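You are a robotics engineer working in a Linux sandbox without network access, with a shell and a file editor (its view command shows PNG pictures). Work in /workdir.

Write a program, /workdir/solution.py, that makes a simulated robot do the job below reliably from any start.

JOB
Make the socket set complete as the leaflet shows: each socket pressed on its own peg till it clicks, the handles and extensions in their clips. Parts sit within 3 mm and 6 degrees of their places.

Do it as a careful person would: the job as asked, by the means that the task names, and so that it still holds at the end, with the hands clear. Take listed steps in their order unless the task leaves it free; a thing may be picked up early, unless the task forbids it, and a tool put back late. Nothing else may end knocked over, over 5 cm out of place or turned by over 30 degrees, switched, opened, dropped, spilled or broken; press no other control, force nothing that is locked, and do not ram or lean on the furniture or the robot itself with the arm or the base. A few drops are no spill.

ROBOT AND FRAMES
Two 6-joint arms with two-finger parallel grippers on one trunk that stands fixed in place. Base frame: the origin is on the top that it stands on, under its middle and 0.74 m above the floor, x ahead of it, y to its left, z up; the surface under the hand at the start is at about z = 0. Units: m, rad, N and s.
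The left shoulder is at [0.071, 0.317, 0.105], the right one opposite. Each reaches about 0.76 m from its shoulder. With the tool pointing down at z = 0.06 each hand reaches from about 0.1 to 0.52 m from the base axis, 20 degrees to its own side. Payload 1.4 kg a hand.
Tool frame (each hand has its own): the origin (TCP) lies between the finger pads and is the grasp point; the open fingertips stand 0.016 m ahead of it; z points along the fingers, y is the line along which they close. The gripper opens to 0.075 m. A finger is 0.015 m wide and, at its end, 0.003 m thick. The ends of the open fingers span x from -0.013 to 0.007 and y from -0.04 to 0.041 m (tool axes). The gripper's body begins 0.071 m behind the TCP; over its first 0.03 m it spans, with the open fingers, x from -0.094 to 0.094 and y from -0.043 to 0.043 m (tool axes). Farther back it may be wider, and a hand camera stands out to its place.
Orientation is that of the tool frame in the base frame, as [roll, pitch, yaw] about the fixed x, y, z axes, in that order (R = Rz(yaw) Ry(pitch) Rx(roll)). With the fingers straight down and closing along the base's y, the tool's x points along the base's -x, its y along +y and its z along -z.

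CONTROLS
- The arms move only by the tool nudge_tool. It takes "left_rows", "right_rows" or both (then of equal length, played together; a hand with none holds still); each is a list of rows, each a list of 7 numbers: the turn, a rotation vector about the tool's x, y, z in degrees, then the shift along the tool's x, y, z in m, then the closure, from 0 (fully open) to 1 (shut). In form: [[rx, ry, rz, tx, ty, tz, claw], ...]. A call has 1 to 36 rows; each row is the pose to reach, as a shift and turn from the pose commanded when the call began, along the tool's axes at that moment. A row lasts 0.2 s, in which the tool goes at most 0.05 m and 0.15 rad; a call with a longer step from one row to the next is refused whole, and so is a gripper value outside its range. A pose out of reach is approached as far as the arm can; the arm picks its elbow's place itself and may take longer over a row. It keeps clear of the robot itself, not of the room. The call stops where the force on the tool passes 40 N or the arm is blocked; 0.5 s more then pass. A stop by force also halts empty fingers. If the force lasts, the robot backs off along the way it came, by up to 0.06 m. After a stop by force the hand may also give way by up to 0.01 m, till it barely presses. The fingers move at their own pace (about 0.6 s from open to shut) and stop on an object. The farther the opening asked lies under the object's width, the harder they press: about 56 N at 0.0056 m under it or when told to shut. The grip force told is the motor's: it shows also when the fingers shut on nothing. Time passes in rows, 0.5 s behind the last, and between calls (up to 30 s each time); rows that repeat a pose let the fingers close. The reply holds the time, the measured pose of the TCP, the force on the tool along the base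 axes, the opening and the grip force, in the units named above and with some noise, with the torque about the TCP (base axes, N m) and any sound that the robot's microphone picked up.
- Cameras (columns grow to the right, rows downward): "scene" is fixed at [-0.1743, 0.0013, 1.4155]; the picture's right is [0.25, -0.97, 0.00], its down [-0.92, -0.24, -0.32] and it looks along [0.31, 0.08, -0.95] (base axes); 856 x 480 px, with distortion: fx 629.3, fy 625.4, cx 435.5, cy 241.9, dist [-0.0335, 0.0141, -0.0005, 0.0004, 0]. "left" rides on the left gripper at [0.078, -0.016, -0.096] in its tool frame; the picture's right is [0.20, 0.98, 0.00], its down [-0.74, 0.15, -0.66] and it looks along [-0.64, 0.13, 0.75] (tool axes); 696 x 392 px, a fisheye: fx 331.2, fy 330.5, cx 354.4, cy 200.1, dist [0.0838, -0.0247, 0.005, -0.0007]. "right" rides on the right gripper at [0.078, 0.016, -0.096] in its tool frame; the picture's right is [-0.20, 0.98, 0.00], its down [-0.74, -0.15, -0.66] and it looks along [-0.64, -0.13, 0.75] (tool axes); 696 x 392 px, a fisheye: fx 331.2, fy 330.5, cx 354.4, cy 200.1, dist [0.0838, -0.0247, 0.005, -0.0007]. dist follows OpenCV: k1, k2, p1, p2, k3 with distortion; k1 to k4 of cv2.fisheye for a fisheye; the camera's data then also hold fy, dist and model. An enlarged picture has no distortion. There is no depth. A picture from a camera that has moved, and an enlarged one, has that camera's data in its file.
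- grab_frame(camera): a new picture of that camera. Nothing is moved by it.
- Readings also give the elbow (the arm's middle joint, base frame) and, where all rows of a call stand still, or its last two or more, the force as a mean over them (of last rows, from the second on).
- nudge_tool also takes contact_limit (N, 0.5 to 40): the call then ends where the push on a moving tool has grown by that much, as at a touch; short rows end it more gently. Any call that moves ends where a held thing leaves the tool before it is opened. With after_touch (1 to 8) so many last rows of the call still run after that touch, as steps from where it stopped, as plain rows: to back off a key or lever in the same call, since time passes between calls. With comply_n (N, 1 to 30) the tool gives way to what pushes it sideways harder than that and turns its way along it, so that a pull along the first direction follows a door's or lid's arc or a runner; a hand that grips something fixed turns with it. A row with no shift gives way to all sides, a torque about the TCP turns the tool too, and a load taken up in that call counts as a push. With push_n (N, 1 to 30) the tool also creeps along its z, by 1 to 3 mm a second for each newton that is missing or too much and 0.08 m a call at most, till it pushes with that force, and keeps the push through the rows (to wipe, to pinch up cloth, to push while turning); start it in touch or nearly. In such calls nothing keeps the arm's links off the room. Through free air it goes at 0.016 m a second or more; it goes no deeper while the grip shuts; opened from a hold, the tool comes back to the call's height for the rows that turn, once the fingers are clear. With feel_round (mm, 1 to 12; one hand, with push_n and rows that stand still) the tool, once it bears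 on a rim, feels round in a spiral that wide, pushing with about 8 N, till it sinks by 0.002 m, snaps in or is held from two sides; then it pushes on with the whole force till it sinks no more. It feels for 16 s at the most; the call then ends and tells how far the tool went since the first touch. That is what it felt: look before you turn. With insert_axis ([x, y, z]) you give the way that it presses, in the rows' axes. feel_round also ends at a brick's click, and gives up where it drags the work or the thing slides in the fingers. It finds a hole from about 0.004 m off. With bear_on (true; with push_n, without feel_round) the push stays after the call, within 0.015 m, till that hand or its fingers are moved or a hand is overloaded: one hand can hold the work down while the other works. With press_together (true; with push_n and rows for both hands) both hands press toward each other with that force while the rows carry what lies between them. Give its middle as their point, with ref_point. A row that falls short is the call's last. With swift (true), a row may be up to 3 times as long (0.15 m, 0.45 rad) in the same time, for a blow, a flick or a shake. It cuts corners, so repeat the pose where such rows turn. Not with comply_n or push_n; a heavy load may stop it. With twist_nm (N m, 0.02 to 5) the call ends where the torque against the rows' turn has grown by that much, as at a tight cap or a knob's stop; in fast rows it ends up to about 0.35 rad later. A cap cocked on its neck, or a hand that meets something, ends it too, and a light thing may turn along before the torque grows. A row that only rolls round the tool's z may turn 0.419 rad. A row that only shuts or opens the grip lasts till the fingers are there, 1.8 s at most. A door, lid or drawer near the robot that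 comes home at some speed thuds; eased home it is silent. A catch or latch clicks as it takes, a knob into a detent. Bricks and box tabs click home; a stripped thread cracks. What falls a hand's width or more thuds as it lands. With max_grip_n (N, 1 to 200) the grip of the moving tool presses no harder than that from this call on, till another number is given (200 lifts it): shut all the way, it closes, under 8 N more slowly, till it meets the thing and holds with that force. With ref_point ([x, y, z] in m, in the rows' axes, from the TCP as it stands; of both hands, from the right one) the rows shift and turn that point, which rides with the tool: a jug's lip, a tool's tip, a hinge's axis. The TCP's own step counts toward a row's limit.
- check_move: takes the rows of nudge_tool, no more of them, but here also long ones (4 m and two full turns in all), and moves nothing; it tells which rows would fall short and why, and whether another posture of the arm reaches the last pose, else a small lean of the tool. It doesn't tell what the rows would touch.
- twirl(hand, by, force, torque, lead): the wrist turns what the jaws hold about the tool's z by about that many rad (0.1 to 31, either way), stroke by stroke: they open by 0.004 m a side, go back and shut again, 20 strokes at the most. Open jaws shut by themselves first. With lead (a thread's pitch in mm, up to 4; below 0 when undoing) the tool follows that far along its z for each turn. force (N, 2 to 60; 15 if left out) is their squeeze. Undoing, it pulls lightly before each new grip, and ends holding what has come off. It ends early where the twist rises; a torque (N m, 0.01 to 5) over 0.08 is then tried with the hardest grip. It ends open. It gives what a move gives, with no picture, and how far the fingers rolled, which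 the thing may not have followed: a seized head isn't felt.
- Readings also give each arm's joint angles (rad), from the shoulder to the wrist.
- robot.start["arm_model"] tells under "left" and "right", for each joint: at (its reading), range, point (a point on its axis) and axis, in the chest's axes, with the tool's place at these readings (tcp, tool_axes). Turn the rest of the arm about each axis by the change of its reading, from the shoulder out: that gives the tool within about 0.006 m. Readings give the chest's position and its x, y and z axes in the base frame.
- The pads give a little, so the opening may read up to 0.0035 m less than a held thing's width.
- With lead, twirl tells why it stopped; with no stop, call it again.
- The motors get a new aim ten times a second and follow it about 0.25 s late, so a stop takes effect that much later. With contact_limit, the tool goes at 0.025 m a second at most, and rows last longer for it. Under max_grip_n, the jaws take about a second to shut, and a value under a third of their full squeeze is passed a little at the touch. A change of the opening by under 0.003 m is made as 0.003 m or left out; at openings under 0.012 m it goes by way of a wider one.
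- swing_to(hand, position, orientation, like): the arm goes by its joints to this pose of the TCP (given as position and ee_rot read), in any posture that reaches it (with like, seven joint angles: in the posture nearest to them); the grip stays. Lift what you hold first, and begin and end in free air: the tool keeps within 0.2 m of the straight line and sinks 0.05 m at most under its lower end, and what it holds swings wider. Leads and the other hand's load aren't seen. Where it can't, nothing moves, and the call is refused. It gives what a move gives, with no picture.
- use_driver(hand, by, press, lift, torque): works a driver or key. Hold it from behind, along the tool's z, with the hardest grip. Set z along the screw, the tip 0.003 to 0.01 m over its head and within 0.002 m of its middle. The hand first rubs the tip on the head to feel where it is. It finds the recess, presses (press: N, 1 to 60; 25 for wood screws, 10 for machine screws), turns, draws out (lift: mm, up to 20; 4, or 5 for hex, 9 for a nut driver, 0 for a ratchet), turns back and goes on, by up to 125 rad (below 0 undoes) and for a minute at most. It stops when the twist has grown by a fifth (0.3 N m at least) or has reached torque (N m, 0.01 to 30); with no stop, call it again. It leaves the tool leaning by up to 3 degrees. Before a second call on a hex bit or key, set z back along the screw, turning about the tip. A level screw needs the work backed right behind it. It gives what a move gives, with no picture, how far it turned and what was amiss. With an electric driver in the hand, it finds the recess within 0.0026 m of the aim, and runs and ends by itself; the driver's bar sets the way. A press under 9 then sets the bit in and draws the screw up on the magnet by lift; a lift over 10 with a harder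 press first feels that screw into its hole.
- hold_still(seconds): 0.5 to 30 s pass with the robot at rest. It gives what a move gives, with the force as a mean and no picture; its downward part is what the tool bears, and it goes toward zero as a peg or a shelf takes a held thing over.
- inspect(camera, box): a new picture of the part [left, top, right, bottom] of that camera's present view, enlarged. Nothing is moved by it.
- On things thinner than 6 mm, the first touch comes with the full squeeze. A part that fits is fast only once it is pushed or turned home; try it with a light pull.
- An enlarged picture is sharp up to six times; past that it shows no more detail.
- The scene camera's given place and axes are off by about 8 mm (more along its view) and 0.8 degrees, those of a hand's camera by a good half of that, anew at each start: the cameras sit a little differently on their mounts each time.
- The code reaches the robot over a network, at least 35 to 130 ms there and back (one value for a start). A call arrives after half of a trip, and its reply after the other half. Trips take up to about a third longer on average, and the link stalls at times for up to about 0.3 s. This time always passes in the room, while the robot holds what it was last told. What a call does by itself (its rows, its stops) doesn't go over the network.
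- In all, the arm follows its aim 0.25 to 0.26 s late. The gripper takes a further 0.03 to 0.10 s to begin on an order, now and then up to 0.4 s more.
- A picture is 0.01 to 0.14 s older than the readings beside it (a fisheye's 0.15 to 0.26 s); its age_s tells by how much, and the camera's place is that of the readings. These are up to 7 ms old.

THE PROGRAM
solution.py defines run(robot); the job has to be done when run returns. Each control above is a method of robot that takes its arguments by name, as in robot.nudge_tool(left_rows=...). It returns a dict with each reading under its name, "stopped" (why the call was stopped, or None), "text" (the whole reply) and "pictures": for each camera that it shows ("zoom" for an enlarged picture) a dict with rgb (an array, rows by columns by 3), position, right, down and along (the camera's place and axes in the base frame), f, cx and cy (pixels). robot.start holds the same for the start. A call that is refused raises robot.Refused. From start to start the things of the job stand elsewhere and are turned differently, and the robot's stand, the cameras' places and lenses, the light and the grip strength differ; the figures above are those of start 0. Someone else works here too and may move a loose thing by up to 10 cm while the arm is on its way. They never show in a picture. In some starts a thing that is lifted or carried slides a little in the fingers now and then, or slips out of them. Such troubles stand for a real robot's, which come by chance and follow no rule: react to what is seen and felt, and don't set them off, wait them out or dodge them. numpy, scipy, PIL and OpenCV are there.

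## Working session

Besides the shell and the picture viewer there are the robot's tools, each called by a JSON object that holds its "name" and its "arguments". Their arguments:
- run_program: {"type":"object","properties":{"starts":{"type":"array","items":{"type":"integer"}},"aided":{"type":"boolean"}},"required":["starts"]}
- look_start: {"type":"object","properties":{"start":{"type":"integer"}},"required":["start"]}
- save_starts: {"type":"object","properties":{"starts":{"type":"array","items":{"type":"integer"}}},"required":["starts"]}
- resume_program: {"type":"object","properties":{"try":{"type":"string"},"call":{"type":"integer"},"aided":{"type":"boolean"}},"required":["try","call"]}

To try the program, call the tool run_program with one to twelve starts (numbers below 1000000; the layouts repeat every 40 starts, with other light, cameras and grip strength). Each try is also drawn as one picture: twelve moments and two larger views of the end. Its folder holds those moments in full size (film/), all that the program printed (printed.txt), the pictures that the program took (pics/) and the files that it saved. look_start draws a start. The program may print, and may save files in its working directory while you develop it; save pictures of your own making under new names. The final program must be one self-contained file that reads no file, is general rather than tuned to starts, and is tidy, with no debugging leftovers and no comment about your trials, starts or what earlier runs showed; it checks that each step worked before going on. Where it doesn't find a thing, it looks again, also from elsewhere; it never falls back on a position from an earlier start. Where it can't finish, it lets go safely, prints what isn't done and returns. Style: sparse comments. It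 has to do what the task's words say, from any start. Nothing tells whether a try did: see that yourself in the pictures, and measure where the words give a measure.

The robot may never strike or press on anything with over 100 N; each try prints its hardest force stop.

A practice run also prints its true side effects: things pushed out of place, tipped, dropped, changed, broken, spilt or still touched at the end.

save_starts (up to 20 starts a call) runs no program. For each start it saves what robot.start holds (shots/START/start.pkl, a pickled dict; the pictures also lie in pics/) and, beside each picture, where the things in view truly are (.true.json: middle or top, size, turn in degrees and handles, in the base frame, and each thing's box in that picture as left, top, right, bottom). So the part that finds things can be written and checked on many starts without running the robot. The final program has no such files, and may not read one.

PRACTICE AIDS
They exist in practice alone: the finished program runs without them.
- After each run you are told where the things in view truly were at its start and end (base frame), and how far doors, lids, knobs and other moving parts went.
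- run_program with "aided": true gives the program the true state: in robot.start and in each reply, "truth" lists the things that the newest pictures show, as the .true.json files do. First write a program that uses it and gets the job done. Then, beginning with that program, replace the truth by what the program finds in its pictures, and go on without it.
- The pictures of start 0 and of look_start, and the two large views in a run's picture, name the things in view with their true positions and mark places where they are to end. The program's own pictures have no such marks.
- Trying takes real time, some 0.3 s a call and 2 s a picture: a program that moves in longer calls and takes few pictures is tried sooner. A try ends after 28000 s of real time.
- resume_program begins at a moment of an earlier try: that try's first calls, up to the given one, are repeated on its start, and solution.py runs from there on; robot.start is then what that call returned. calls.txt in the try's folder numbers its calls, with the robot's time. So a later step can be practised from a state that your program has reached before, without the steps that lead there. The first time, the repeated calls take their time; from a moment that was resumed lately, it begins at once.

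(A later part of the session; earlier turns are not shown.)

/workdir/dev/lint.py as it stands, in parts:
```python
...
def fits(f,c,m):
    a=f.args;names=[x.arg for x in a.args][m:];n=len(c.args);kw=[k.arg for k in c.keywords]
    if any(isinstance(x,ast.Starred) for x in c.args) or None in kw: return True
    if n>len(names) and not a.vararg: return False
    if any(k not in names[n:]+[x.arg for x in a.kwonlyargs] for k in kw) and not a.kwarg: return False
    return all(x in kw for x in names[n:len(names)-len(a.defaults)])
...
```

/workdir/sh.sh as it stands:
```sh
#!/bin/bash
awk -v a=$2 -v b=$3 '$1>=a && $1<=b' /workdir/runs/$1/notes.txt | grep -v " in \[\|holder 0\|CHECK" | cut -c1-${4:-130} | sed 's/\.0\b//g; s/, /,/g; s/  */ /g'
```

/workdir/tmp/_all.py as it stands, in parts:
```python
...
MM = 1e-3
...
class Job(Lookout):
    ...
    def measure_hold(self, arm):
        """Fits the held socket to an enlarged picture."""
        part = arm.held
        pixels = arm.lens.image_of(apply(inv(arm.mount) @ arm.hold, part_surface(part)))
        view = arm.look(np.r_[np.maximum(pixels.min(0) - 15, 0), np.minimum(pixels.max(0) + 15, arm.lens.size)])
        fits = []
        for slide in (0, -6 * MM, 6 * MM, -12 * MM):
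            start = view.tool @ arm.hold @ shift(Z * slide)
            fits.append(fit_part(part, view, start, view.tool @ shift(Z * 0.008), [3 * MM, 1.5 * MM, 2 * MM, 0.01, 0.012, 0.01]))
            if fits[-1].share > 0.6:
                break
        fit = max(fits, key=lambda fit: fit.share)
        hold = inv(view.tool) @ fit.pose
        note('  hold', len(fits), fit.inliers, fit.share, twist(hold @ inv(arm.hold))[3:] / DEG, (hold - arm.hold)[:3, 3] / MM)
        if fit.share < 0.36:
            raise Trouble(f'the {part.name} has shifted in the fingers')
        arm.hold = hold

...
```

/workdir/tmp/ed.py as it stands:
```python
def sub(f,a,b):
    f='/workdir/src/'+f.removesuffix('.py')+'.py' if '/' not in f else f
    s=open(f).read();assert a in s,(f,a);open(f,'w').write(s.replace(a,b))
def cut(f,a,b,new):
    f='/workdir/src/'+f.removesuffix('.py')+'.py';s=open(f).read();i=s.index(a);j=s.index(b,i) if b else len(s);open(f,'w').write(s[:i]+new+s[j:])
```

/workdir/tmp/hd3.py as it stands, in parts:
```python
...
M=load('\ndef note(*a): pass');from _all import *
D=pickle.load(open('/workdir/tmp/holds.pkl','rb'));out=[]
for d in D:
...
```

```bash
cd /workdir && python - <<'P'
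import sys;sys.path.insert(0,'/workdir/tmp')
from ed import *
sub('i_job',"[3 * MM, 1.5 * MM, 2 * MM, 0.01, 0.012, 0.01]","[1.5 * MM, 1 * MM, 2 * MM, 0.01, 0.012, 0.01]")
sub('i_job',"fit = max(fits, key=lambda fit: fit.share)","fit = max(fits, key=lambda fit: fit.share + 0.16 * (fit is fits[0]))")
P
./sh.sh 053_start66 376 582 100 | grep -v "holder" | cut -c1-110; cat tmp/vw.py
```

```text
377 seek grey socket [59.3,59.3,50.1,46.7,56,50.7,37.3] [266.4,-529.6,11.1] [-0.7,0.6,
377 VS est [343.7,-39.2,-19.9]
377 LEG grey socket right 5.97 rest
379 spot grey socket 0.67 1.23 [2.2,-2.8,-0]
379 VS est [347.7,-38,-19.9]
382 width right -1.44 [1,0.1,0.8] [0,124,0]
384 TEXT nudge_tool stopped in row 5 (right hand): the held thing left the tool; the commanded p
384 TROUBLE something slipped out of the right hand
396 seek grey socket [31.5,31.5,17.1,30.1,16.6,15.5,29.8] [249,-523.7,19.8] [0,-0.1,
402 seek grey socket [34,34,13.1,28.2,9.6,9.8,28.4] [249.2,-524.2,19.1] [0,-0,1.
402 identify grey socket 8.5
402 VS est [337.9,-55.5,-12]
402 LEG grey socket right 13.58 home
404 spot grey socket 0.78 0 [-0.6,0.6,0]
404 VS est [337.3,-56.1,-12]
407 width right -1.44 [-0.5,-0,-0.1] [-0,-170,-0]
409 TEXT nudge_tool stopped in row 12 (right hand): the held thing left the tool; the commanded 
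409 TROUBLE something slipped out of the right hand
422 seek grey socket [37,37,29.1,27,32.1,22,22.4] [316.3,-475.4,20.3] [-0,-0.1,
430 seek grey socket [38.3,38.3,33.6,22.7,20.8,31.2,38.3] [312.9,-477.2,21.2] [0.3,-0.1,
430 identify grey socket 2.78
430 VS est [292.7,8.7,-9.8]
430 LEG grey socket right 13.39 rest
432 spot grey socket 0.55 0.97 [-0.8,-3.8,0]
432 VS est [295.4,7.9,-9.8]
435 width right 5.46 [1.1,1,0.3] [-0,-150,-0]
453 seek grey socket [36.1,39.3,36.1,32.9,22.8,23,21.1] [233.8,-575.6,21.3] [-0,-0.3,
459 seek grey socket [35.5,39.6,35.5,23,38.8,21.3,33.5] [232.3,-575.9,21.6] [0.2,-0.2,
459 identify grey socket 2.58
459 VS est [389.1,-74.7,-9.4]
459 LEG grey socket right 13.8 rest
461 spot grey socket 0.46 1.4 [-2.7,-0.9,0]
461 VS est [389.8,-77.3,-9.4]
464 width right 4.26 [-0.8,-1.1,0.5] [-0,-160,-0]
482 seek grey socket [36.9,36.9,32.6,21.8,17.7,18.3,24.3] [228.5,-581.8,19.4] [-0.1,0,
488 seek grey socket [32.9,36.6,32.9,16.2,31.6,16,31.4] [226.9,-580.1,21.3] [0,-0.3,
488 identify grey socket 1.98
488 VS est [393.1,-80.2,-9.7]
488 LEG grey socket right 13.75 rest
490 spot grey socket 0.43 1.54 [2.1,-7.3,0]
490 VS est [400.4,-78.4,-9.7]
493 width right 5.46 [-0.2,0,-0.6] [-0,-150,-0]
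511 seek grey socket [40,40,37.5,31.3,35.2,36.2,33.6] [247.7,-560.9,19.4] [-0,0,
519 seek grey socket [39.8,39.8,36.3,28.9,14.9,32.8,30.8] [248.1,-561,19.2] [-0,0,
519 VS est [374.6,-58.5,-11.8]
519 LEG grey socket right 10.28 rest
521 spot grey socket 0.36 1.79 [0.8,-3.7,0]
521 VS est [378.3,-57.8,-11.8]
525 width right -0.7 [-0.2,-0.9,-1.5] [-0,50,0]
544 seek grey socket [55.1,55.1,51.6,52.4,50.2,51.8,38.3] [154.1,-576.7,11.2] [0.9,0.4,-
550 seek grey socket [59.7,59.7,55.7,52.6,49.8,52.2,49.7] [153.6,-576.3,11] [0.9,0.5,-
550 VS est [387.3,-153.3,-20]
550 LEG grey socket right 9.26 rest
552 spot grey socket 0.75 1.63 [-1.9,-1,0]
552 VS est [387.3,-153.3,-20]
555 width right -1.14 [0.6,0.7,0.7] [-0,-124,-0]
574 seek grey socket [26.9,26.9,14.9,12.1,17,15.4,14.2] [258.8,-559.1,20.4] [0.1,-0.1,
580 seek grey socket [32.3,32.3,12.8,28.7,25.7,11.5,8.5] [259.6,-561.5,19.5] [0,0,1.
580 identify grey socket 8.42
580 VS est [374.8,-45.9,-12]
580 LEG grey socket right 14.61 home
582 spot grey socket 0.79 0 [0,0,0]
582 VS est [374.8,-45.9,-12]
"""vw.py RUN NAME call,call,... [half]: crops about the part's estimate, with its axis."""
from sys import path,argv;path[:0]=['/workdir/dev']
from drops import *
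M=load('\ndef note(*a): pass');from _all import *
ims=[];p=part(M,argv[2]);V=logviews(M,argv[1],calls=[int(c) for c in argv[3].split(',')]);half=float(argv[4]) if len(argv)>4 else .07
P=[v.parts[p.name][0] for v in V];last=next((T for T in P if T is not None),V[0].holder@p.home)
for v,T in zip(V,P):
    last=last if T is None else T
    im,proj=crop(v,at(last,Z*p.length/2),half,380)
    if T is not None: dots(im,proj(apply(T,np.outer(np.linspace(0,p.length,7),Z))),(0,255,0),2)
    cv2.putText(im,str(v.call),(4,16),0,.5,(255,255,0));ims.append(im)
sheet(ims,min(len(ims),4),380)
```

```bash
cd /workdir && python tmp/vw.py 053_start66 "grey socket" 432,461,521,582 .04; sed -n '/^def seek/,$p' src/f_zstray.py
```

```text
def seek(world, part, views, spots, rng):
    """The likeliest pose of the part above the spots, as (score, pose)."""
    things = scenery(world, part)
    points = (spots[:, None] + np.outer([0.012, 0.024, 0.036, 0.048, 0.06], Z)).reshape(-1, 3)
    strange, count = np.zeros((2, len(points)))
    for view in views:
        account_for(view, *things)
        x, y = np.clip(view.project(points) + 0.5, 0, view.size - 1).astype(int).T
        like = np.max([likeness(colour, SHEEN)[view.codes] for colour in ('metal', part.key[3])], 0)
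        weight = nearness(view, points) * (view.codes[y, x] >= 0) * (norm(points - view.eye, axis=1) < view.depth[y, x])
        strange += weight * cv2.blur(np.nan_to_num(like) * (1 - view.explained), (7, 7))[y, x]
        count += weight
    seeds = points[rng.choice(np.argsort(-strange / (count + 1))[:300], 9000)]
    yaw, pitch, along = rng.uniform([-np.pi, -1, 0.15], [np.pi, 1, 0.85], (len(seeds), 3)).T
    pitch = np.pi / 2 + pitch * (np.pi / 2 if isinstance(part, Socket) else 0.4)
    poses = shift(seeds) @ about(Z, yaw) @ about(Y, pitch) @ shift(-np.outer(along, Z * part.length))
    centre = shift(Z * part.length / 2)
    pose = refine(world, part, grounded(world, part, poses), views, rng, np.geomspace(6 * MM, 1.5 * MM, 7))
    turns = np.array([0 * X, 2 * X, X, -X, Y, -Y][:6 if isinstance(part, Socket) else 2]) * np.pi / 2
    poses = np.array([refine(world, part, start[None], views, rng, np.geomspace(3 * MM, 0.5 * MM, 10))
                      for start in grounded(world, part, pose @ centre @ turn(turns) @ inv(centre))])
    odds = np.where(poses[:, 2, 2] < -0.7, 0.8, 1)
    if isinstance(part, Tool):
        slides, slopes = grid(np.arange(-20, 21, 2) * MM, np.arange(-12, 13, 2) * DEG).T
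        in_clips = world.home(part) @ part.sloped(slopes) @ shift(np.outer(slides, Z))
        poses, odds = np.vstack([poses, in_clips]), np.r_[odds, np.full(len(in_clips), 1.28)]
    total, seen = evidence(part, poses, views)
    best = (total * odds).argmax()
    note('  seek', part.name, (100 * total / (seen + part.length * part.radius))[[best, *range(len(turns))]], at(poses[best], centre[:3, 3]) / MM, poses[best, :3, 2])
    return total[best] / (seen[best] + part.length * part.radius), poses[best]
```

View /workdir/tmp/a.png

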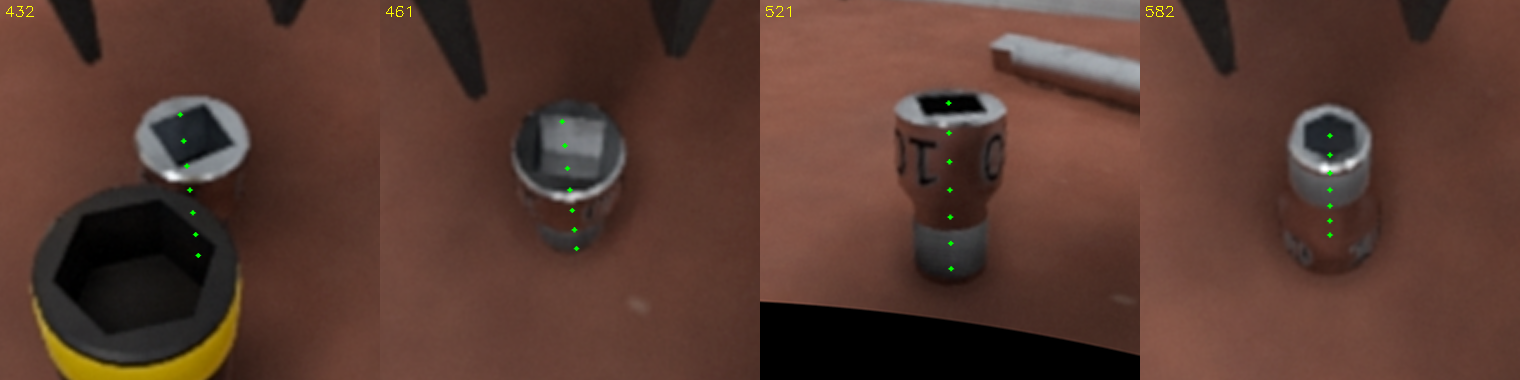

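```bash
cd /workdir && ls && wc -l src/*.py && cat src/h_look.py
```

```text
bak
bk.sh
dev
ev.sh
fin.sh
mk.sh
nt.sh
pics
runs
sh.sh
shots
solution.py
src
start0
tmp
   113 src/a_geom.py
   138 src/b_model.py
   238 src/c_vision.py
   207 src/d_parts.py
   228 src/e_arm.py
   281 src/f_world.py
   140 src/f_zstray.py
   198 src/g_plan.py
   240 src/h_look.py
   323 src/i_job.py
  2106 total
# ---------------------------------------------------------------- looking around

def levelled(pose, eye):
    """The pose, swung about the eye that saw it until it lies flat, and set on the table."""
    pose = shift(eye) @ turn(np.cross(pose[:3, 2], Z)) @ shift(-eye) @ pose
    return shift(pose[:3, 3] * [1, 1, 0]) @ about(Z, np.arctan2(pose[1, 0], pose[0, 0]))


class Lookout:
    """Chooses views, keeps the arms calibrated and finds things."""

    def __init__(self, robot):
        self.robot = robot
        self.arms = [Arm(robot, 'left'), Arm(robot, 'right')]
        self.world = World(self.arms)
        self.rng = np.random.default_rng(0)

    def travel(self, arm, goal, opening=None):
        opening = arm.opening if opening is None else opening
        for other in self.arms:
            if other is not arm and abs(other.joints - other.parking).max() > 0.1:
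                other.swing(self.world.route(other, other.parking, other.opening, self.rng))
                other.aim_known = False
        if not arm.aim_known:
            arm.resync()
        arm.swing(self.world.route(arm, goal, opening, self.rng), opening)

    def get_clear(self, arm):
        """Lifts a hand that has been stopped, step by step along the freest of the ways that lead up."""
        for _ in range(6):
            pose = arm.pose
            if pose[2, 3] > 0.07 and self.world.slack(arm, arm.joints[None], arm.opening)[0] > 6 * MM:
                return
            ways = unit(np.vstack([Z, Z + self.rng.normal(0, 0.8, (80, 3))]))
            ways = ways[arm.reaches(shift(0.025 * ways) @ pose, 0.0)]
            if len(ways):
                room = sum(self.world.slack(arm, arm.joints_for(shift(step * ways) @ pose), arm.opening).clip(max=0.01)
                           for step in (0.008, 0.025))
                with suppress(Trouble):
                    arm.line(shift(0.025 * ways[np.argmax(room + 0.03 * ways[:, 2])]) @ pose, learn=False)

    def draw_in(self):
        for arm in self.arms:
            arm.resync(rise=0.01)
            goal = arm.parking
            arm.swing([np.r_[arm.joints[0], goal[1:5], arm.joints[5]], goal], opening=5 * MM)

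    def view_choices(self, arm, points, count=2500):
        """Random joint poses, and how well each of them shows each point."""
        r, bearing, z, yaw, tilt = self.rng.uniform([0.11, -1.9, 0.115, -1.8, -0.15], [0.45, 1.9, 0.19, 1.8, 0.5], (count, 5)).T
        places = arm.base[:3, 3] * [1, 1, 0] + np.c_[r * np.cos(bearing), r * np.sin(bearing), z]
        tools = downward(places, bearing + yaw, tilt) @ about(X, self.rng.normal(0, 0.1, count))
        tools = tools[arm.reaches(tools, 0.08) & (places[:, 0] > 0.09)]
        tools = tools[self.world.slack(arm, arm.joints_for(tools), 5 * MM, wary=True) > 0.02]
        local = apply(inv(tools @ arm.mount), points)
        rays = at(tools, arm.mount[:3, 3])[:, None] - points
        distance, slant = norm(rays, axis=-1), np.arccos(unit(rays)[..., 2])
        pixels = arm.lens.image_of(local)
        tip = arm.lens.image_of(at(inv(arm.mount), Z * 0.016))
        behind_fingers = pixels[..., 1] > tip[1] - 25 + 0.5 * np.maximum(abs(pixels[..., 0] - tip[0]) - 30, 0)
        visible = arm.lens.inside(pixels, 18) & ~behind_fingers & ~self.world.hidden(at(tools, arm.mount[:3, 3]), points)
        quality = visible * np.clip((0.42 - distance) / 0.17, 0, 1)
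        return arm.joints_for(tools), quality * np.clip(np.minimum(slant - 0.2, 1.1 - slant) / 0.2, 0, 1)

    def tour(self, arm, stops):
        """Visits the joint poses, nearest first, and yields a picture from each."""
        stops = list(stops)
        while stops:
            stop = stops.pop(np.argmin([norm((q - arm.joints) * [2, 1, 1, 1, 1, 1]) for q in stops]))
            try:
                self.travel(arm, stop, 5 * MM)
            except Trouble as trouble:
                note('TOUR', str(trouble))
                for stopped in self.arms:
                    self.get_clear(stopped)
                continue
            yield arm.look()

    def mark_others(self, part, views):
        """Strikes the holder, the leaflet and the other parts from the views' backdrops."""
        world = self.world
        solids = [solid for other in world.parts if other is not part and other.pose is not None for _, solid in part_solids(other, other.pose)]
        solids += tiles(world.holder, -HOLDER_HALF, HOLDER_HALF, [0, RIM_TOP])
        solids += tiles(world.leaflet @ about(X, LEAFLET_LEAN), LEAFLET_SIZE * [-0.5, 0], LEAFLET_SIZE * [0.5, 0.5], [0])
        for view in views:
            view.backdrop = np.where(silhouette(view, solids, 2), -1, view.codes)

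    def fit_holder(self, arm, view, start, loose):
        poses = {part: view.tool @ arm.hold if part is arm.held else part.pose for part in self.world.parts}
        solids = [solid for part, pose in poses.items() if pose is not None for _, solid in part_solids(part, pose)]
        spread, reaches = ((0.03, 0.1), (20, 12, 8, 5, 3, 2, 2)) if loose else ((0.003, 0.012), (8, 5, 3, 2))
        fit = fit_edges(view, lambda T: holder_edges(self.world.parts, at(inv(T), view.eye)), start, view.tool,
                        np.repeat(spread, 3), reaches, silhouette(view, solids, 3) | (view.codes < 0))
        note('   holder', loose, fit.inliers, fit.share, (inv(view.tool) @ fit.pose @ inv(start) @ view.tool)[:3, 3] / MM)
        return fit if fit.inliers > (200 if loose else 60) and fit.share > 0.45 else None

    def sight_holder(self, arm, view, search=False):
        """Corrects the view's pose by the holder's print, and the arm's calibration with it."""
        world = self.world
        start = search_holder(view, world.parts, world.holder, 0.07, 10 * DEG) if search else world.holder
        fit = self.fit_holder(arm, view, start, search)
        if fit is None:
            return False
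        view.pose = world.holder @ inv(fit.pose) @ view.pose
        view.tool = view.pose @ inv(arm.mount)
        arm.calibrate(view.joints, view.pose, fit.information)
        return True

    def follow_holder(self, arm, view):
        """Sights the holder in a view that must show it, and takes its place anew if it has been moved."""
        world = self.world
        if self.sight_holder(arm, view):
            return
        fit = self.fit_holder(arm, view, search_holder(view, world.parts, world.holder, 0.11, 15 * DEG), loose=True)
        if fit:
            note('MOVED', (levelled(fit.pose, view.eye) - world.holder)[:3, 3] / MM)
            world.holder = levelled(fit.pose, view.eye)
            for part in world.parts:
                if part.seated:
                    part.pose = world.home(part)
            self.sight_holder(arm, view)

    def find_holder(self):
        """Turns each hand towards the table's middle, and takes the holder's place from the better view of it."""
        world = self.world
        for swing in (0.7, 1.05, 0.3):
            found = []
            for arm in self.arms:
                arm.swing([arm.parking - np.eye(6)[0] * arm.side * swing])
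                view = arm.look()
                arm.swing([arm.parking])
                guess = search_holder(view, world.parts, shift(X * 0.3) @ about(Z, -np.pi / 2), 0.36, 20 * DEG)
                fit = self.fit_holder(arm, view, guess, loose=True)
                if fit:
                    found.append((fit.inliers, levelled(fit.pose, view.eye)))
            if found:
                world.holder = max(found, key=lambda item: item[0])[1]
                world.table_middle = world.holder[:3, 3]
                return
        raise Trouble('the holder is not to be found')

    def calibrate(self, arm, count=10):
        """Sights the holder from postures that differ widely, and gives the views."""
        spots = apply(self.world.holder, grid(np.linspace(-0.16, 0.16, 7), np.linspace(-0.085, 0.085, 4), [0]))
        views = []
        for batch in (1, 2, count - 3, 3, 3):
            if len(arm.sightings) > count - 3:
                break
            joints, quality = self.view_choices(arm, spots)
            shown = quality.mean(1)
            keep = shown > (0.55 if batch > 1 else 0.8) * shown.max()
            joints, shown = joints[keep], shown[keep]
            taken = [q for q, _, _ in arm.sightings]
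            stops = []
            for _ in range(batch):
                novelty = np.min([norm((joints - q) * [1, 1.5, 1.5, 2, 2, 0.8], axis=1) for q in taken + stops] or [shown], 0)
                stops.append(joints[novelty.argmax()])
            for view in self.tour(arm, stops):
                views.append(view)
                if not self.sight_holder(arm, view, search=len(arm.sightings) < 4):
                    self.sight_holder(arm, view, search=True)
        if len(arm.sightings) < count / 2:
            raise Trouble(f'the {arm.hand} hand cannot make out the holder')
        return views

    def scan(self, spots, sides=2.0):
        """Takes views that together show each spot from more than one side."""
        cells = np.unique(np.round(spots / 0.03), axis=0) * 0.03 + Z * 0.02
        need = np.full(len(cells), sides)
        views = []
        for arm in sorted(self.arms, key=lambda a: -abs(a.joints - a.parking).max()):
            own = cells[:, 1] * arm.side > -0.05
            if need[own].sum() < 3:
                continue
            joints, quality = self.view_choices(arm, cells)
            stops = []
            while len(joints):
                gain = np.minimum(quality, need)[:, own].sum(1)
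                best = gain.argmax()
                if gain[best] < min(6, 0.12 * len(cells)):
                    break
                stops.append(joints[best])
                need = np.maximum(need - quality[best], 0)
                quality[norm(joints - joints[best], axis=1) < 0.5] = 0
            for view in self.tour(arm, stops):
                self.sight_holder(arm, view)
                views.append(view)
        return views

    def survey(self):
        """Finds the holder, the leaflet and the parts."""
        world = self.world
        self.draw_in()
        self.find_holder()
        views = [view for arm in self.arms for view in self.calibrate(arm)]
        world.leaflet = search_leaflet(views, world.holder)
        spots = world.free(world.spots())
        views += self.scan(spots[(abs(spots[:, :2] - [0.295, world.table_middle[1]]) < [0.255, 0.54]).all(1)])
        for arm in self.arms:
            arm.gain = white_balance([view for view in views if view.arm is arm], world.holder)
        views = [view.arm.place_view(view) for view in views]
        for part in sorted(world.parts, key=lambda p: (-p.length, -p.radius)):
            self.identify(part, views, spots)

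    def identify(self, part, views, spots):
        """Whether the part rests on one of the spots in its ordinary way."""
        self.mark_others(part, views)
        spots = self.world.free(spots)
        score, pose = locate(part, views, spots) if len(spots) else (0, None)
        note('  identify', part.name, score * 10)
        if score > 0.45:
            part.pose, part.stray = pose, False
        return score > 0.45

    def find(self, part):
        """Looks for a part in widening circles, with a closer look at what may be it, until it is plain or the table has been searched."""
        world, views, finds = self.world, [], []
        for radius in (0.12, 0.25, 2.0):
            spots = world.spots(part.last_seen, radius + part.length / 3)
            views += self.scan(spots)
            score, pose = seek(world, part, views, spots, self.rng)
            if score > 0.1:
                spots = world.spots(at(pose, Z * part.length / 2), 0.02 + part.length / 2)
                views += self.scan(spots, 3.0)
                finds.append((*seek(world, part, views, spots, self.rng), spots))
                if finds[-1][0] > 0.22:
                    break
        score, pose, spots = max(finds, key=lambda item: item[0], default=(0, None, None))
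        if score < 0.12:
            return False
        height = at(pose, Z * part.length / 2)[2] - at(part.rest, Z * part.length / 2)[2]
        if not (abs(pose[2, 2] - part.rest[2, 2]) < 0.15 and height < 6 * MM and self.identify(part, views, spots)):
            part.pose, part.stray = pose @ about(Z, np.arctan2(pose[2, 1], pose[2, 0])), True
        elif isinstance(part, Ratchet):
            part.roll = drive_roll(part, views)
            part.stray = part.toppled
            note('  roll', part.roll / DEG)
        compare(self, part, part.pose)
        return True
```

```bash
cd /workdir && cat src/i_job.py
```

```text
# ---------------------------------------------------------------- the job

def aligned(actual, wanted, along):
    """The smallest motion that brings a part's axis, and the point so far along it, to where they are wanted."""
    swing = np.cross(actual[:3, 2], wanted[:3, 2])
    return shift(at(wanted, Z * along)) @ turn(swing) @ shift(-at(actual, Z * along))


class Job(Lookout):
    def spot(self, arm, part):
        """Corrects the part's pose from a close view."""
        view = arm.look()
        if part.stray:
            by_holder = self.sight_holder(arm, view)
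            account_for(view, *scenery(self.world, part))
            pose = refine(self.world, part, part.pose[None], [view], self.rng, np.geomspace(2 * MM, 0.5 * MM, 5), free=[1, 1, 0, 0, 0, 1])
            total, seen = evidence(part, pose[None], [view])
            there = total[0] > 0.03 * seen[0]
            note('spot', part.name, total[0] / (seen[0] + 1e-9), seen[0] / part.length / part.radius, (pose - part.pose)[:3, 3] / MM)
            pose = part.pose if by_holder else pose
        else:
            self.mark_others(part, [view])
            score, pose = polish(part, part.pose, [view], strict=False)
            there, ends = score > 0.3, 0
            if isinstance(part, Tool):
                ends, slid = slide_along(part, pose, view)
                pose = slid if ends > 0.25 else pose
            note('spot', part.name, score, ends, (pose - part.pose)[:3, 3] / MM)
        if not there:
            part.lose()
            raise Trouble(f'the {part.name} is no longer where it was')
        part.pose = pose

    def pick(self, part, leg):
        arm, grip = leg.arm, inv(part.pose) @ leg.source
        opening = leg.grasp.width + (TAKING_SPARE if leg.merit > TIGHT else LEAVING_SPARE)
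        self.travel(arm, arm.joints_for(hovering(arm, leg.source)), opening)
        self.spot(arm, part)
        compare(self, part, part.pose)
        arm.settle(hovering(arm, part.pose @ grip, 10 * MM), Z * TIP, 2 * MM, 3)
        arm.line(part.pose @ grip, learn=False)
        arm.set_opening(0)
        width = arm.reading('gripper_width')
        hold = inv(arm.pose) @ part.pose
        note('  width', arm.hand, (width - leg.grasp.width) / MM, (inv(leg.grasp.hold) @ hold)[:3, 3] / MM, twist(leg.grasp.hold)[3:] / DEG)
        along = at(inv(hold), Z * TIP)[2]
        end_for_end = 2 * part.radius_at(part.length - along) if part.stray else leg.grasp.width
        if min(abs(width + 1.2 * MM - size) for size in (leg.grasp.width, end_for_end)) > 4 * MM:
            arm.set_opening(opening)
            part.lose()
            raise Trouble(f'missed the {part.name}')
        centred = hold.copy()
        centred[1, 2:] = 0, 0
        arm.held, arm.width = part, width
        arm.hold = aligned(hold, centred, along) @ hold
        gripping, arm.sounds = arm.pose, ''
        arm.line(hovering(arm, gripping))
        sockets = [other for other in self.world.parts if other.seated and isinstance(other, Socket)]
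        if sockets and 'pop' in arm.sounds:
            part.lose()
            arm.held = min(sockets, key=lambda other: norm(other.middle - gripping[:3, 3]))
            arm.hold, arm.held.seated = inv(gripping) @ arm.held.pose, False
            raise Trouble(f'the {arm.held.name} came off its peg')

    def measure_hold(self, arm):
        """Fits the held socket to an enlarged picture."""
        part = arm.held
        pixels = arm.lens.image_of(apply(inv(arm.mount) @ arm.hold, part_surface(part)))
        view = arm.look(np.r_[np.maximum(pixels.min(0) - 15, 0), np.minimum(pixels.max(0) + 15, arm.lens.size)])
        fits = []
        for slide in (0, -6 * MM, 6 * MM, -12 * MM):
            start = view.tool @ arm.hold @ shift(Z * slide)
            fits.append(fit_part(part, view, start, view.tool @ shift(Z * 0.008), [1.5 * MM, 1 * MM, 2 * MM, 0.01, 0.012, 0.01]))
            if fits[-1].share > 0.6:
                break
        fit = max(fits, key=lambda fit: fit.share + 0.16 * (fit is fits[0]))
        hold = inv(view.tool) @ fit.pose
        note('  hold', len(fits), fit.inliers, fit.share, twist(hold @ inv(arm.hold))[3:] / DEG, (hold - arm.hold)[:3, 3] / MM)
        if fit.share < 0.36:
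            raise Trouble(f'the {part.name} has shifted in the fingers')
        arm.hold = hold

    def line_up(self, arm):
        """Brings the held part over its mount; gives the tool's pose with the part at home."""
        part = arm.held
        arm.line(raised(aligned(arm.pose @ arm.hold, self.world.home(part), part.datum) @ arm.pose, part.clearance + 5 * MM))
        view = arm.look()
        self.follow_holder(arm, view)
        compare(self, arm.held, view.tool @ arm.hold)
        return aligned(view.tool @ arm.hold, self.world.home(part), part.datum) @ arm.pose

    def lower(self, arm, goal):
        datum = at(arm.hold, Z * arm.held.datum)
        arm.settle(raised(goal, arm.held.clearance), datum, 1.2 * MM, 6)
        arm.sounds = ''
        arm.line(goal, step=0.004, learn=False)
        note('  down', (at(arm.pose, datum) - at(goal, datum)) / MM, arm.reading('ft_force'), (arm.pose @ arm.hold)[2, 2] / DEG)

    def press(self, arm, goal):
        """Pushes the held socket down ever harder until it clicks, unless it stands on top of its peg."""
        foot, relaxed = arm.hold[:3, 3], arm.aim
        for force in (14, 18, 22):
            if arm.clicked:
                break
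            arm.push(foot, -Z * force)
            miss = at(arm.pose, foot) - at(goal, foot)
            note('  push', force, miss / MM, arm.reading('ft_force'))
            if miss[2] > 6.5 * MM or norm(miss[:2]) > 5 * MM:
                break
        if arm.aim_known:
            arm.send([relaxed] * 2)

    def release(self, arm, spare):
        arm.set_opening(arm.reading('gripper_width') + spare + 1.5 * MM)
        arm.held = None
        arm.line(hovering(arm, arm.pose))

    def seat_socket(self, arm):
        """The picture leaves a held socket's distance a little open, so a miss is followed by nearer and farther guesses."""
        part = arm.held
        for farther in np.array([-1, -3, 0.5, -2, 2, -4.5]) * MM:
            self.measure_hold(arm)
            seen = arm.hold
            sight = seen[:3, 3] - arm.mount[:3, 3]
            arm.hold = shift(sight * farther / norm(np.cross(sight, seen[:3, 2]))) @ seen
            goal = self.line_up(arm)
            self.lower(arm, goal)
            self.press(arm, goal)
            if arm.clicked:
                part.pose, part.seated = self.world.home(part), True
                self.release(arm, LEAVING_SPARE)
                return
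            arm.line(raised(goal, 30 * MM))
            arm.hold = seen
        raise Trouble(f'the {part.name} does not click home')

    def seat_tool(self, arm):
        """Dips the tool's thick end between the end stops, draws it back against its stop and beds the whole in the clips."""
        part = arm.held
        goal, home = self.line_up(arm), self.world.home(part)
        axis = home[:3, 2]
        dipped = home @ shift(-X * 1.5 * MM) @ about(Y, 12 * MM / part.length) @ inv(home) @ goal
        self.lower(arm, shift(axis * 3.5 * MM) @ dipped)
        state(self, arm, 'dip')
        arm.line(shift(-axis * 9 * MM) @ dipped, step=0.004, learn=False)
        state(self, arm, 'draw')
        stop = at(inv(goal @ arm.hold) @ arm.pose, arm.hold[:3, 3])[2]
        arm.line(shift(axis * (stop - 2 * MM) - Z * 2 * MM) @ goal, step=0.004, learn=False)
        state(self, arm, 'lay')
        arm.push(at(arm.hold, Z * part.datum), -12 * Z - axis)
        state(self, arm, 'push')
        arm.relax()
        part.pose = home
        self.release(arm, LEAVING_SPARE)
        self.check_tool(part)

    def square_up(self, ratchet):
        """Turns the ratchet upright by pinching its drive square, and leans it on one wall of its clips so that it stays so."""
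        grasps = [Grasp(inv(crosswise(ratchet.drive[2], flip, tilt, 0, -11 * MM - 5 * MM * tilt)), ratchet.drive_width + 10 * MM, 8 * tilt)
                  for flip, tilt in grid([0, np.pi], np.array([0, 15, 28]) * DEG)]
        choices = options(self.world, ratchet, ratchet.pose, grasps)
        leg = best_leg(ratchet, grasps, choices, choices)
        if leg.merit < TIGHT:
            return
        arm = leg.arm
        self.travel(arm, arm.joints_for(hovering(arm, leg.source)), leg.grasp.width + TAKING_SPARE)
        self.follow_holder(arm, arm.look())
        compare(self, ratchet, ratchet.pose)
        goal = ratchet.pose @ inv(leg.grasp.hold)
        arm.settle(raised(goal, 16 * MM), Z * TIP, 1.2 * MM)
        arm.line(goal, step=0.004, learn=False)
        arm.set_opening(0)
        upright = abs(arm.reading('gripper_width') + 0.6 * MM - ratchet.drive_width) < 3 * MM
        note('  square', arm.hand, leg.merit, arm.reading('gripper_width') / MM, twist(inv(goal) @ arm.pose) / np.repeat([MM, DEG], 3))
        if upright:
            arm.line(ratchet.pose @ shift(Y * 4 * MM) @ about(Z, 1.5 * DEG) @ inv(leg.grasp.hold), learn=False)
        else:
            ratchet.lose()
        arm.relax()
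        self.release(arm, TAKING_SPARE)

    def side_view(self, part):
        """A view of the tool's clips from the side, by the arm that has the better one."""
        home = self.world.home(part)
        axis = apply(home, np.outer(np.linspace(-0.01, part.length + 0.01, 7), Z))
        choices = []
        for arm in self.arms:
            joints, quality = self.view_choices(arm, axis, 5000)
            sight = unit(at(arm.pose_for(joints), arm.mount[:3, 3]) - at(home, Z * np.mean(part.sections[1][:2])))
            merit = quality.min(1) + quality.mean(1) - abs(sight @ home[:3, 2]) - 2 * abs(sight[:, 2] - 0.75)
            choices.append((merit.max() + 0.15 * arm.aim_known, arm, joints[merit.argmax()]))
        _, arm, joints = max(choices, key=lambda item: item[0])
        self.travel(arm, joints, 5 * MM)
        view = arm.look()
        self.follow_holder(arm, view)
        return view

    def check_tool(self, part):
        """Looks whether a tool lies level between its end stops; if it seems not to, further views have a vote."""
        votes = 0
        for _ in range(3):
            view, home = self.side_view(part), self.world.home(part)
            score = agreement(part, home @ shift(np.outer([-2, 0, 2], Z * MM)), [view], strict=False).max()
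            slope = shaft_slope(part, home, view)
            note('  check', score, slope / DEG)
            compare(self, part, part.pose)
            votes += 1 if score > 0.33 and -1.4 * DEG < slope < 2 * DEG else -1
            if votes not in (-1, 0):
                break
        part.seated = votes > 0
        if not part.seated:
            part.lose()

    def set_down(self, arm, rest):
        part = arm.held
        goal = aligned(arm.pose @ arm.hold, rest, part.length / 2) @ arm.pose
        arm.settle(raised(goal, 8 * MM), Z * TIP, 3 * MM, 2)
        arm.line(raised(goal, -2.5 * MM), learn=False)
        part.pose = shift(rest[:3, 3] * [1, 1, 0]) if rest[2, 2] > 0.7 else rest
        self.release(arm, TAKING_SPARE)
        if part.stray:
            part.lose()

    def carry(self, leg):
        part, arm = leg.part, leg.arm
        self.pick(part, leg)
        self.travel(arm, arm.joints_for(hovering(arm, leg.target)))
        if leg.rest is not None:
            self.set_down(arm, leg.rest)
        elif isinstance(part, Socket):
            self.seat_socket(arm)
        else:
            self.seat_tool(arm)

    def put_back(self, arm):
        """Sets the held part down on the table, in whichever way its grasp allows."""
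        part, grasp = arm.held, Grasp(arm.hold, arm.width, 0.0)
        hanging = downward(0 * Z, 0, 0) @ arm.hold
        for stance in part.stances + [raised(hanging, max(TIP, -apply(hanging, part_surface(part))[:, 2].min()))]:
            places = resting_places(self.world, part, stance, self.rng, 40)
            choices = [approaches(self.world, arm, part, place, [grasp]) for place in places]
            usable = [(merits[0] + 4 * self.rng.random(), place, tools[0]) for place, (merits, tools) in zip(places, choices) if merits[0] > TIGHT]
            if usable:
                _, place, tool = max(usable, key=lambda item: item[0])
                self.travel(arm, arm.joints_for(hovering(arm, tool)))
                part.stray = True
                return self.set_down(arm, place)
        raise Trouble(f'no place to set the {part.name} down')

    def recover(self):
        """Gets the hands clear and empty after a setback."""
        for arm in self.arms:
            self.get_clear(arm)
            for _ in range(3):
                if arm.held:
                    with suppress(Trouble):
                        self.put_back(arm)
                    self.get_clear(arm)

    def put_home(self, part):
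        setbacks = 0
        for attempt in range(12):
            if part.seated or setbacks > 5:
                break
            try:
                if part.pose is None and not self.find(part):
                    break
                leg = plan_leg(self.world, part, self.rng, whim=min(setbacks, 4), good_enough=max(6 - 2 * attempt, -3))
                if leg.part is None:
                    note('NO WAY', part.name, part.middle / MM)
                    break
                note('LEG', leg.part.name, leg.arm.hand, leg.merit, 'home' if leg.rest is None else 'rest')
                self.carry(leg)
            except Trouble as trouble:
                setbacks += 1
                note('TROUBLE', str(trouble))
                self.recover()
        checkpoint(self, part.name)

    def complete(self):
        for _ in range(3):
            for part in self.world.parts:
                self.put_home(part)
            for part in self.world.parts:
                if isinstance(part, Ratchet) and part.seated:
                    self.square_up(part)
                if isinstance(part, Tool) and part.seated:
                    self.check_tool(part)
            if all(part.seated for part in self.world.parts):
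                break

    def withdraw(self):
        """Parks the arms, the one at the holder turned away from it."""
        world = self.world
        self.recover()
        arm = min(self.arms, key=lambda a: norm((a.base - world.holder)[:2, 3]))
        poses = arm.parking + np.outer(np.linspace(-1.3, 1.3, 9), np.eye(6)[0])
        poses = poses[world.slack(arm, poses, arm.opening, wary=True) > 0.03]
        self.travel(arm, max([arm.parking, *poses], key=lambda q: norm((arm.pose_for(q) - world.holder)[:2, 3])))

    def persist(self, step):
        """Whether a step of the job succeeds within a few tries."""
        for attempt in range(4):
            try:
                if attempt and self.world.holder is not None:
                    self.recover()
                step()
                return True
            except Exception as trouble:
                note('PERSIST', traceback.format_exc()[-600:])
                print(f'Setback: {trouble}.')
        return False


def run(robot):
    job = Job(robot)
    if job.persist(job.survey):
        checkpoint(job, 'survey')
        job.persist(job.complete)
    if job.world.holder is not None and not job.persist(job.withdraw):
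        print('Not done: the hands are not back at rest.')
    missing = [part.name for part in job.world.parts if not part.seated]
    print(f'Not done: {", ".join(missing)}.' if missing else 'The set is complete.')
```

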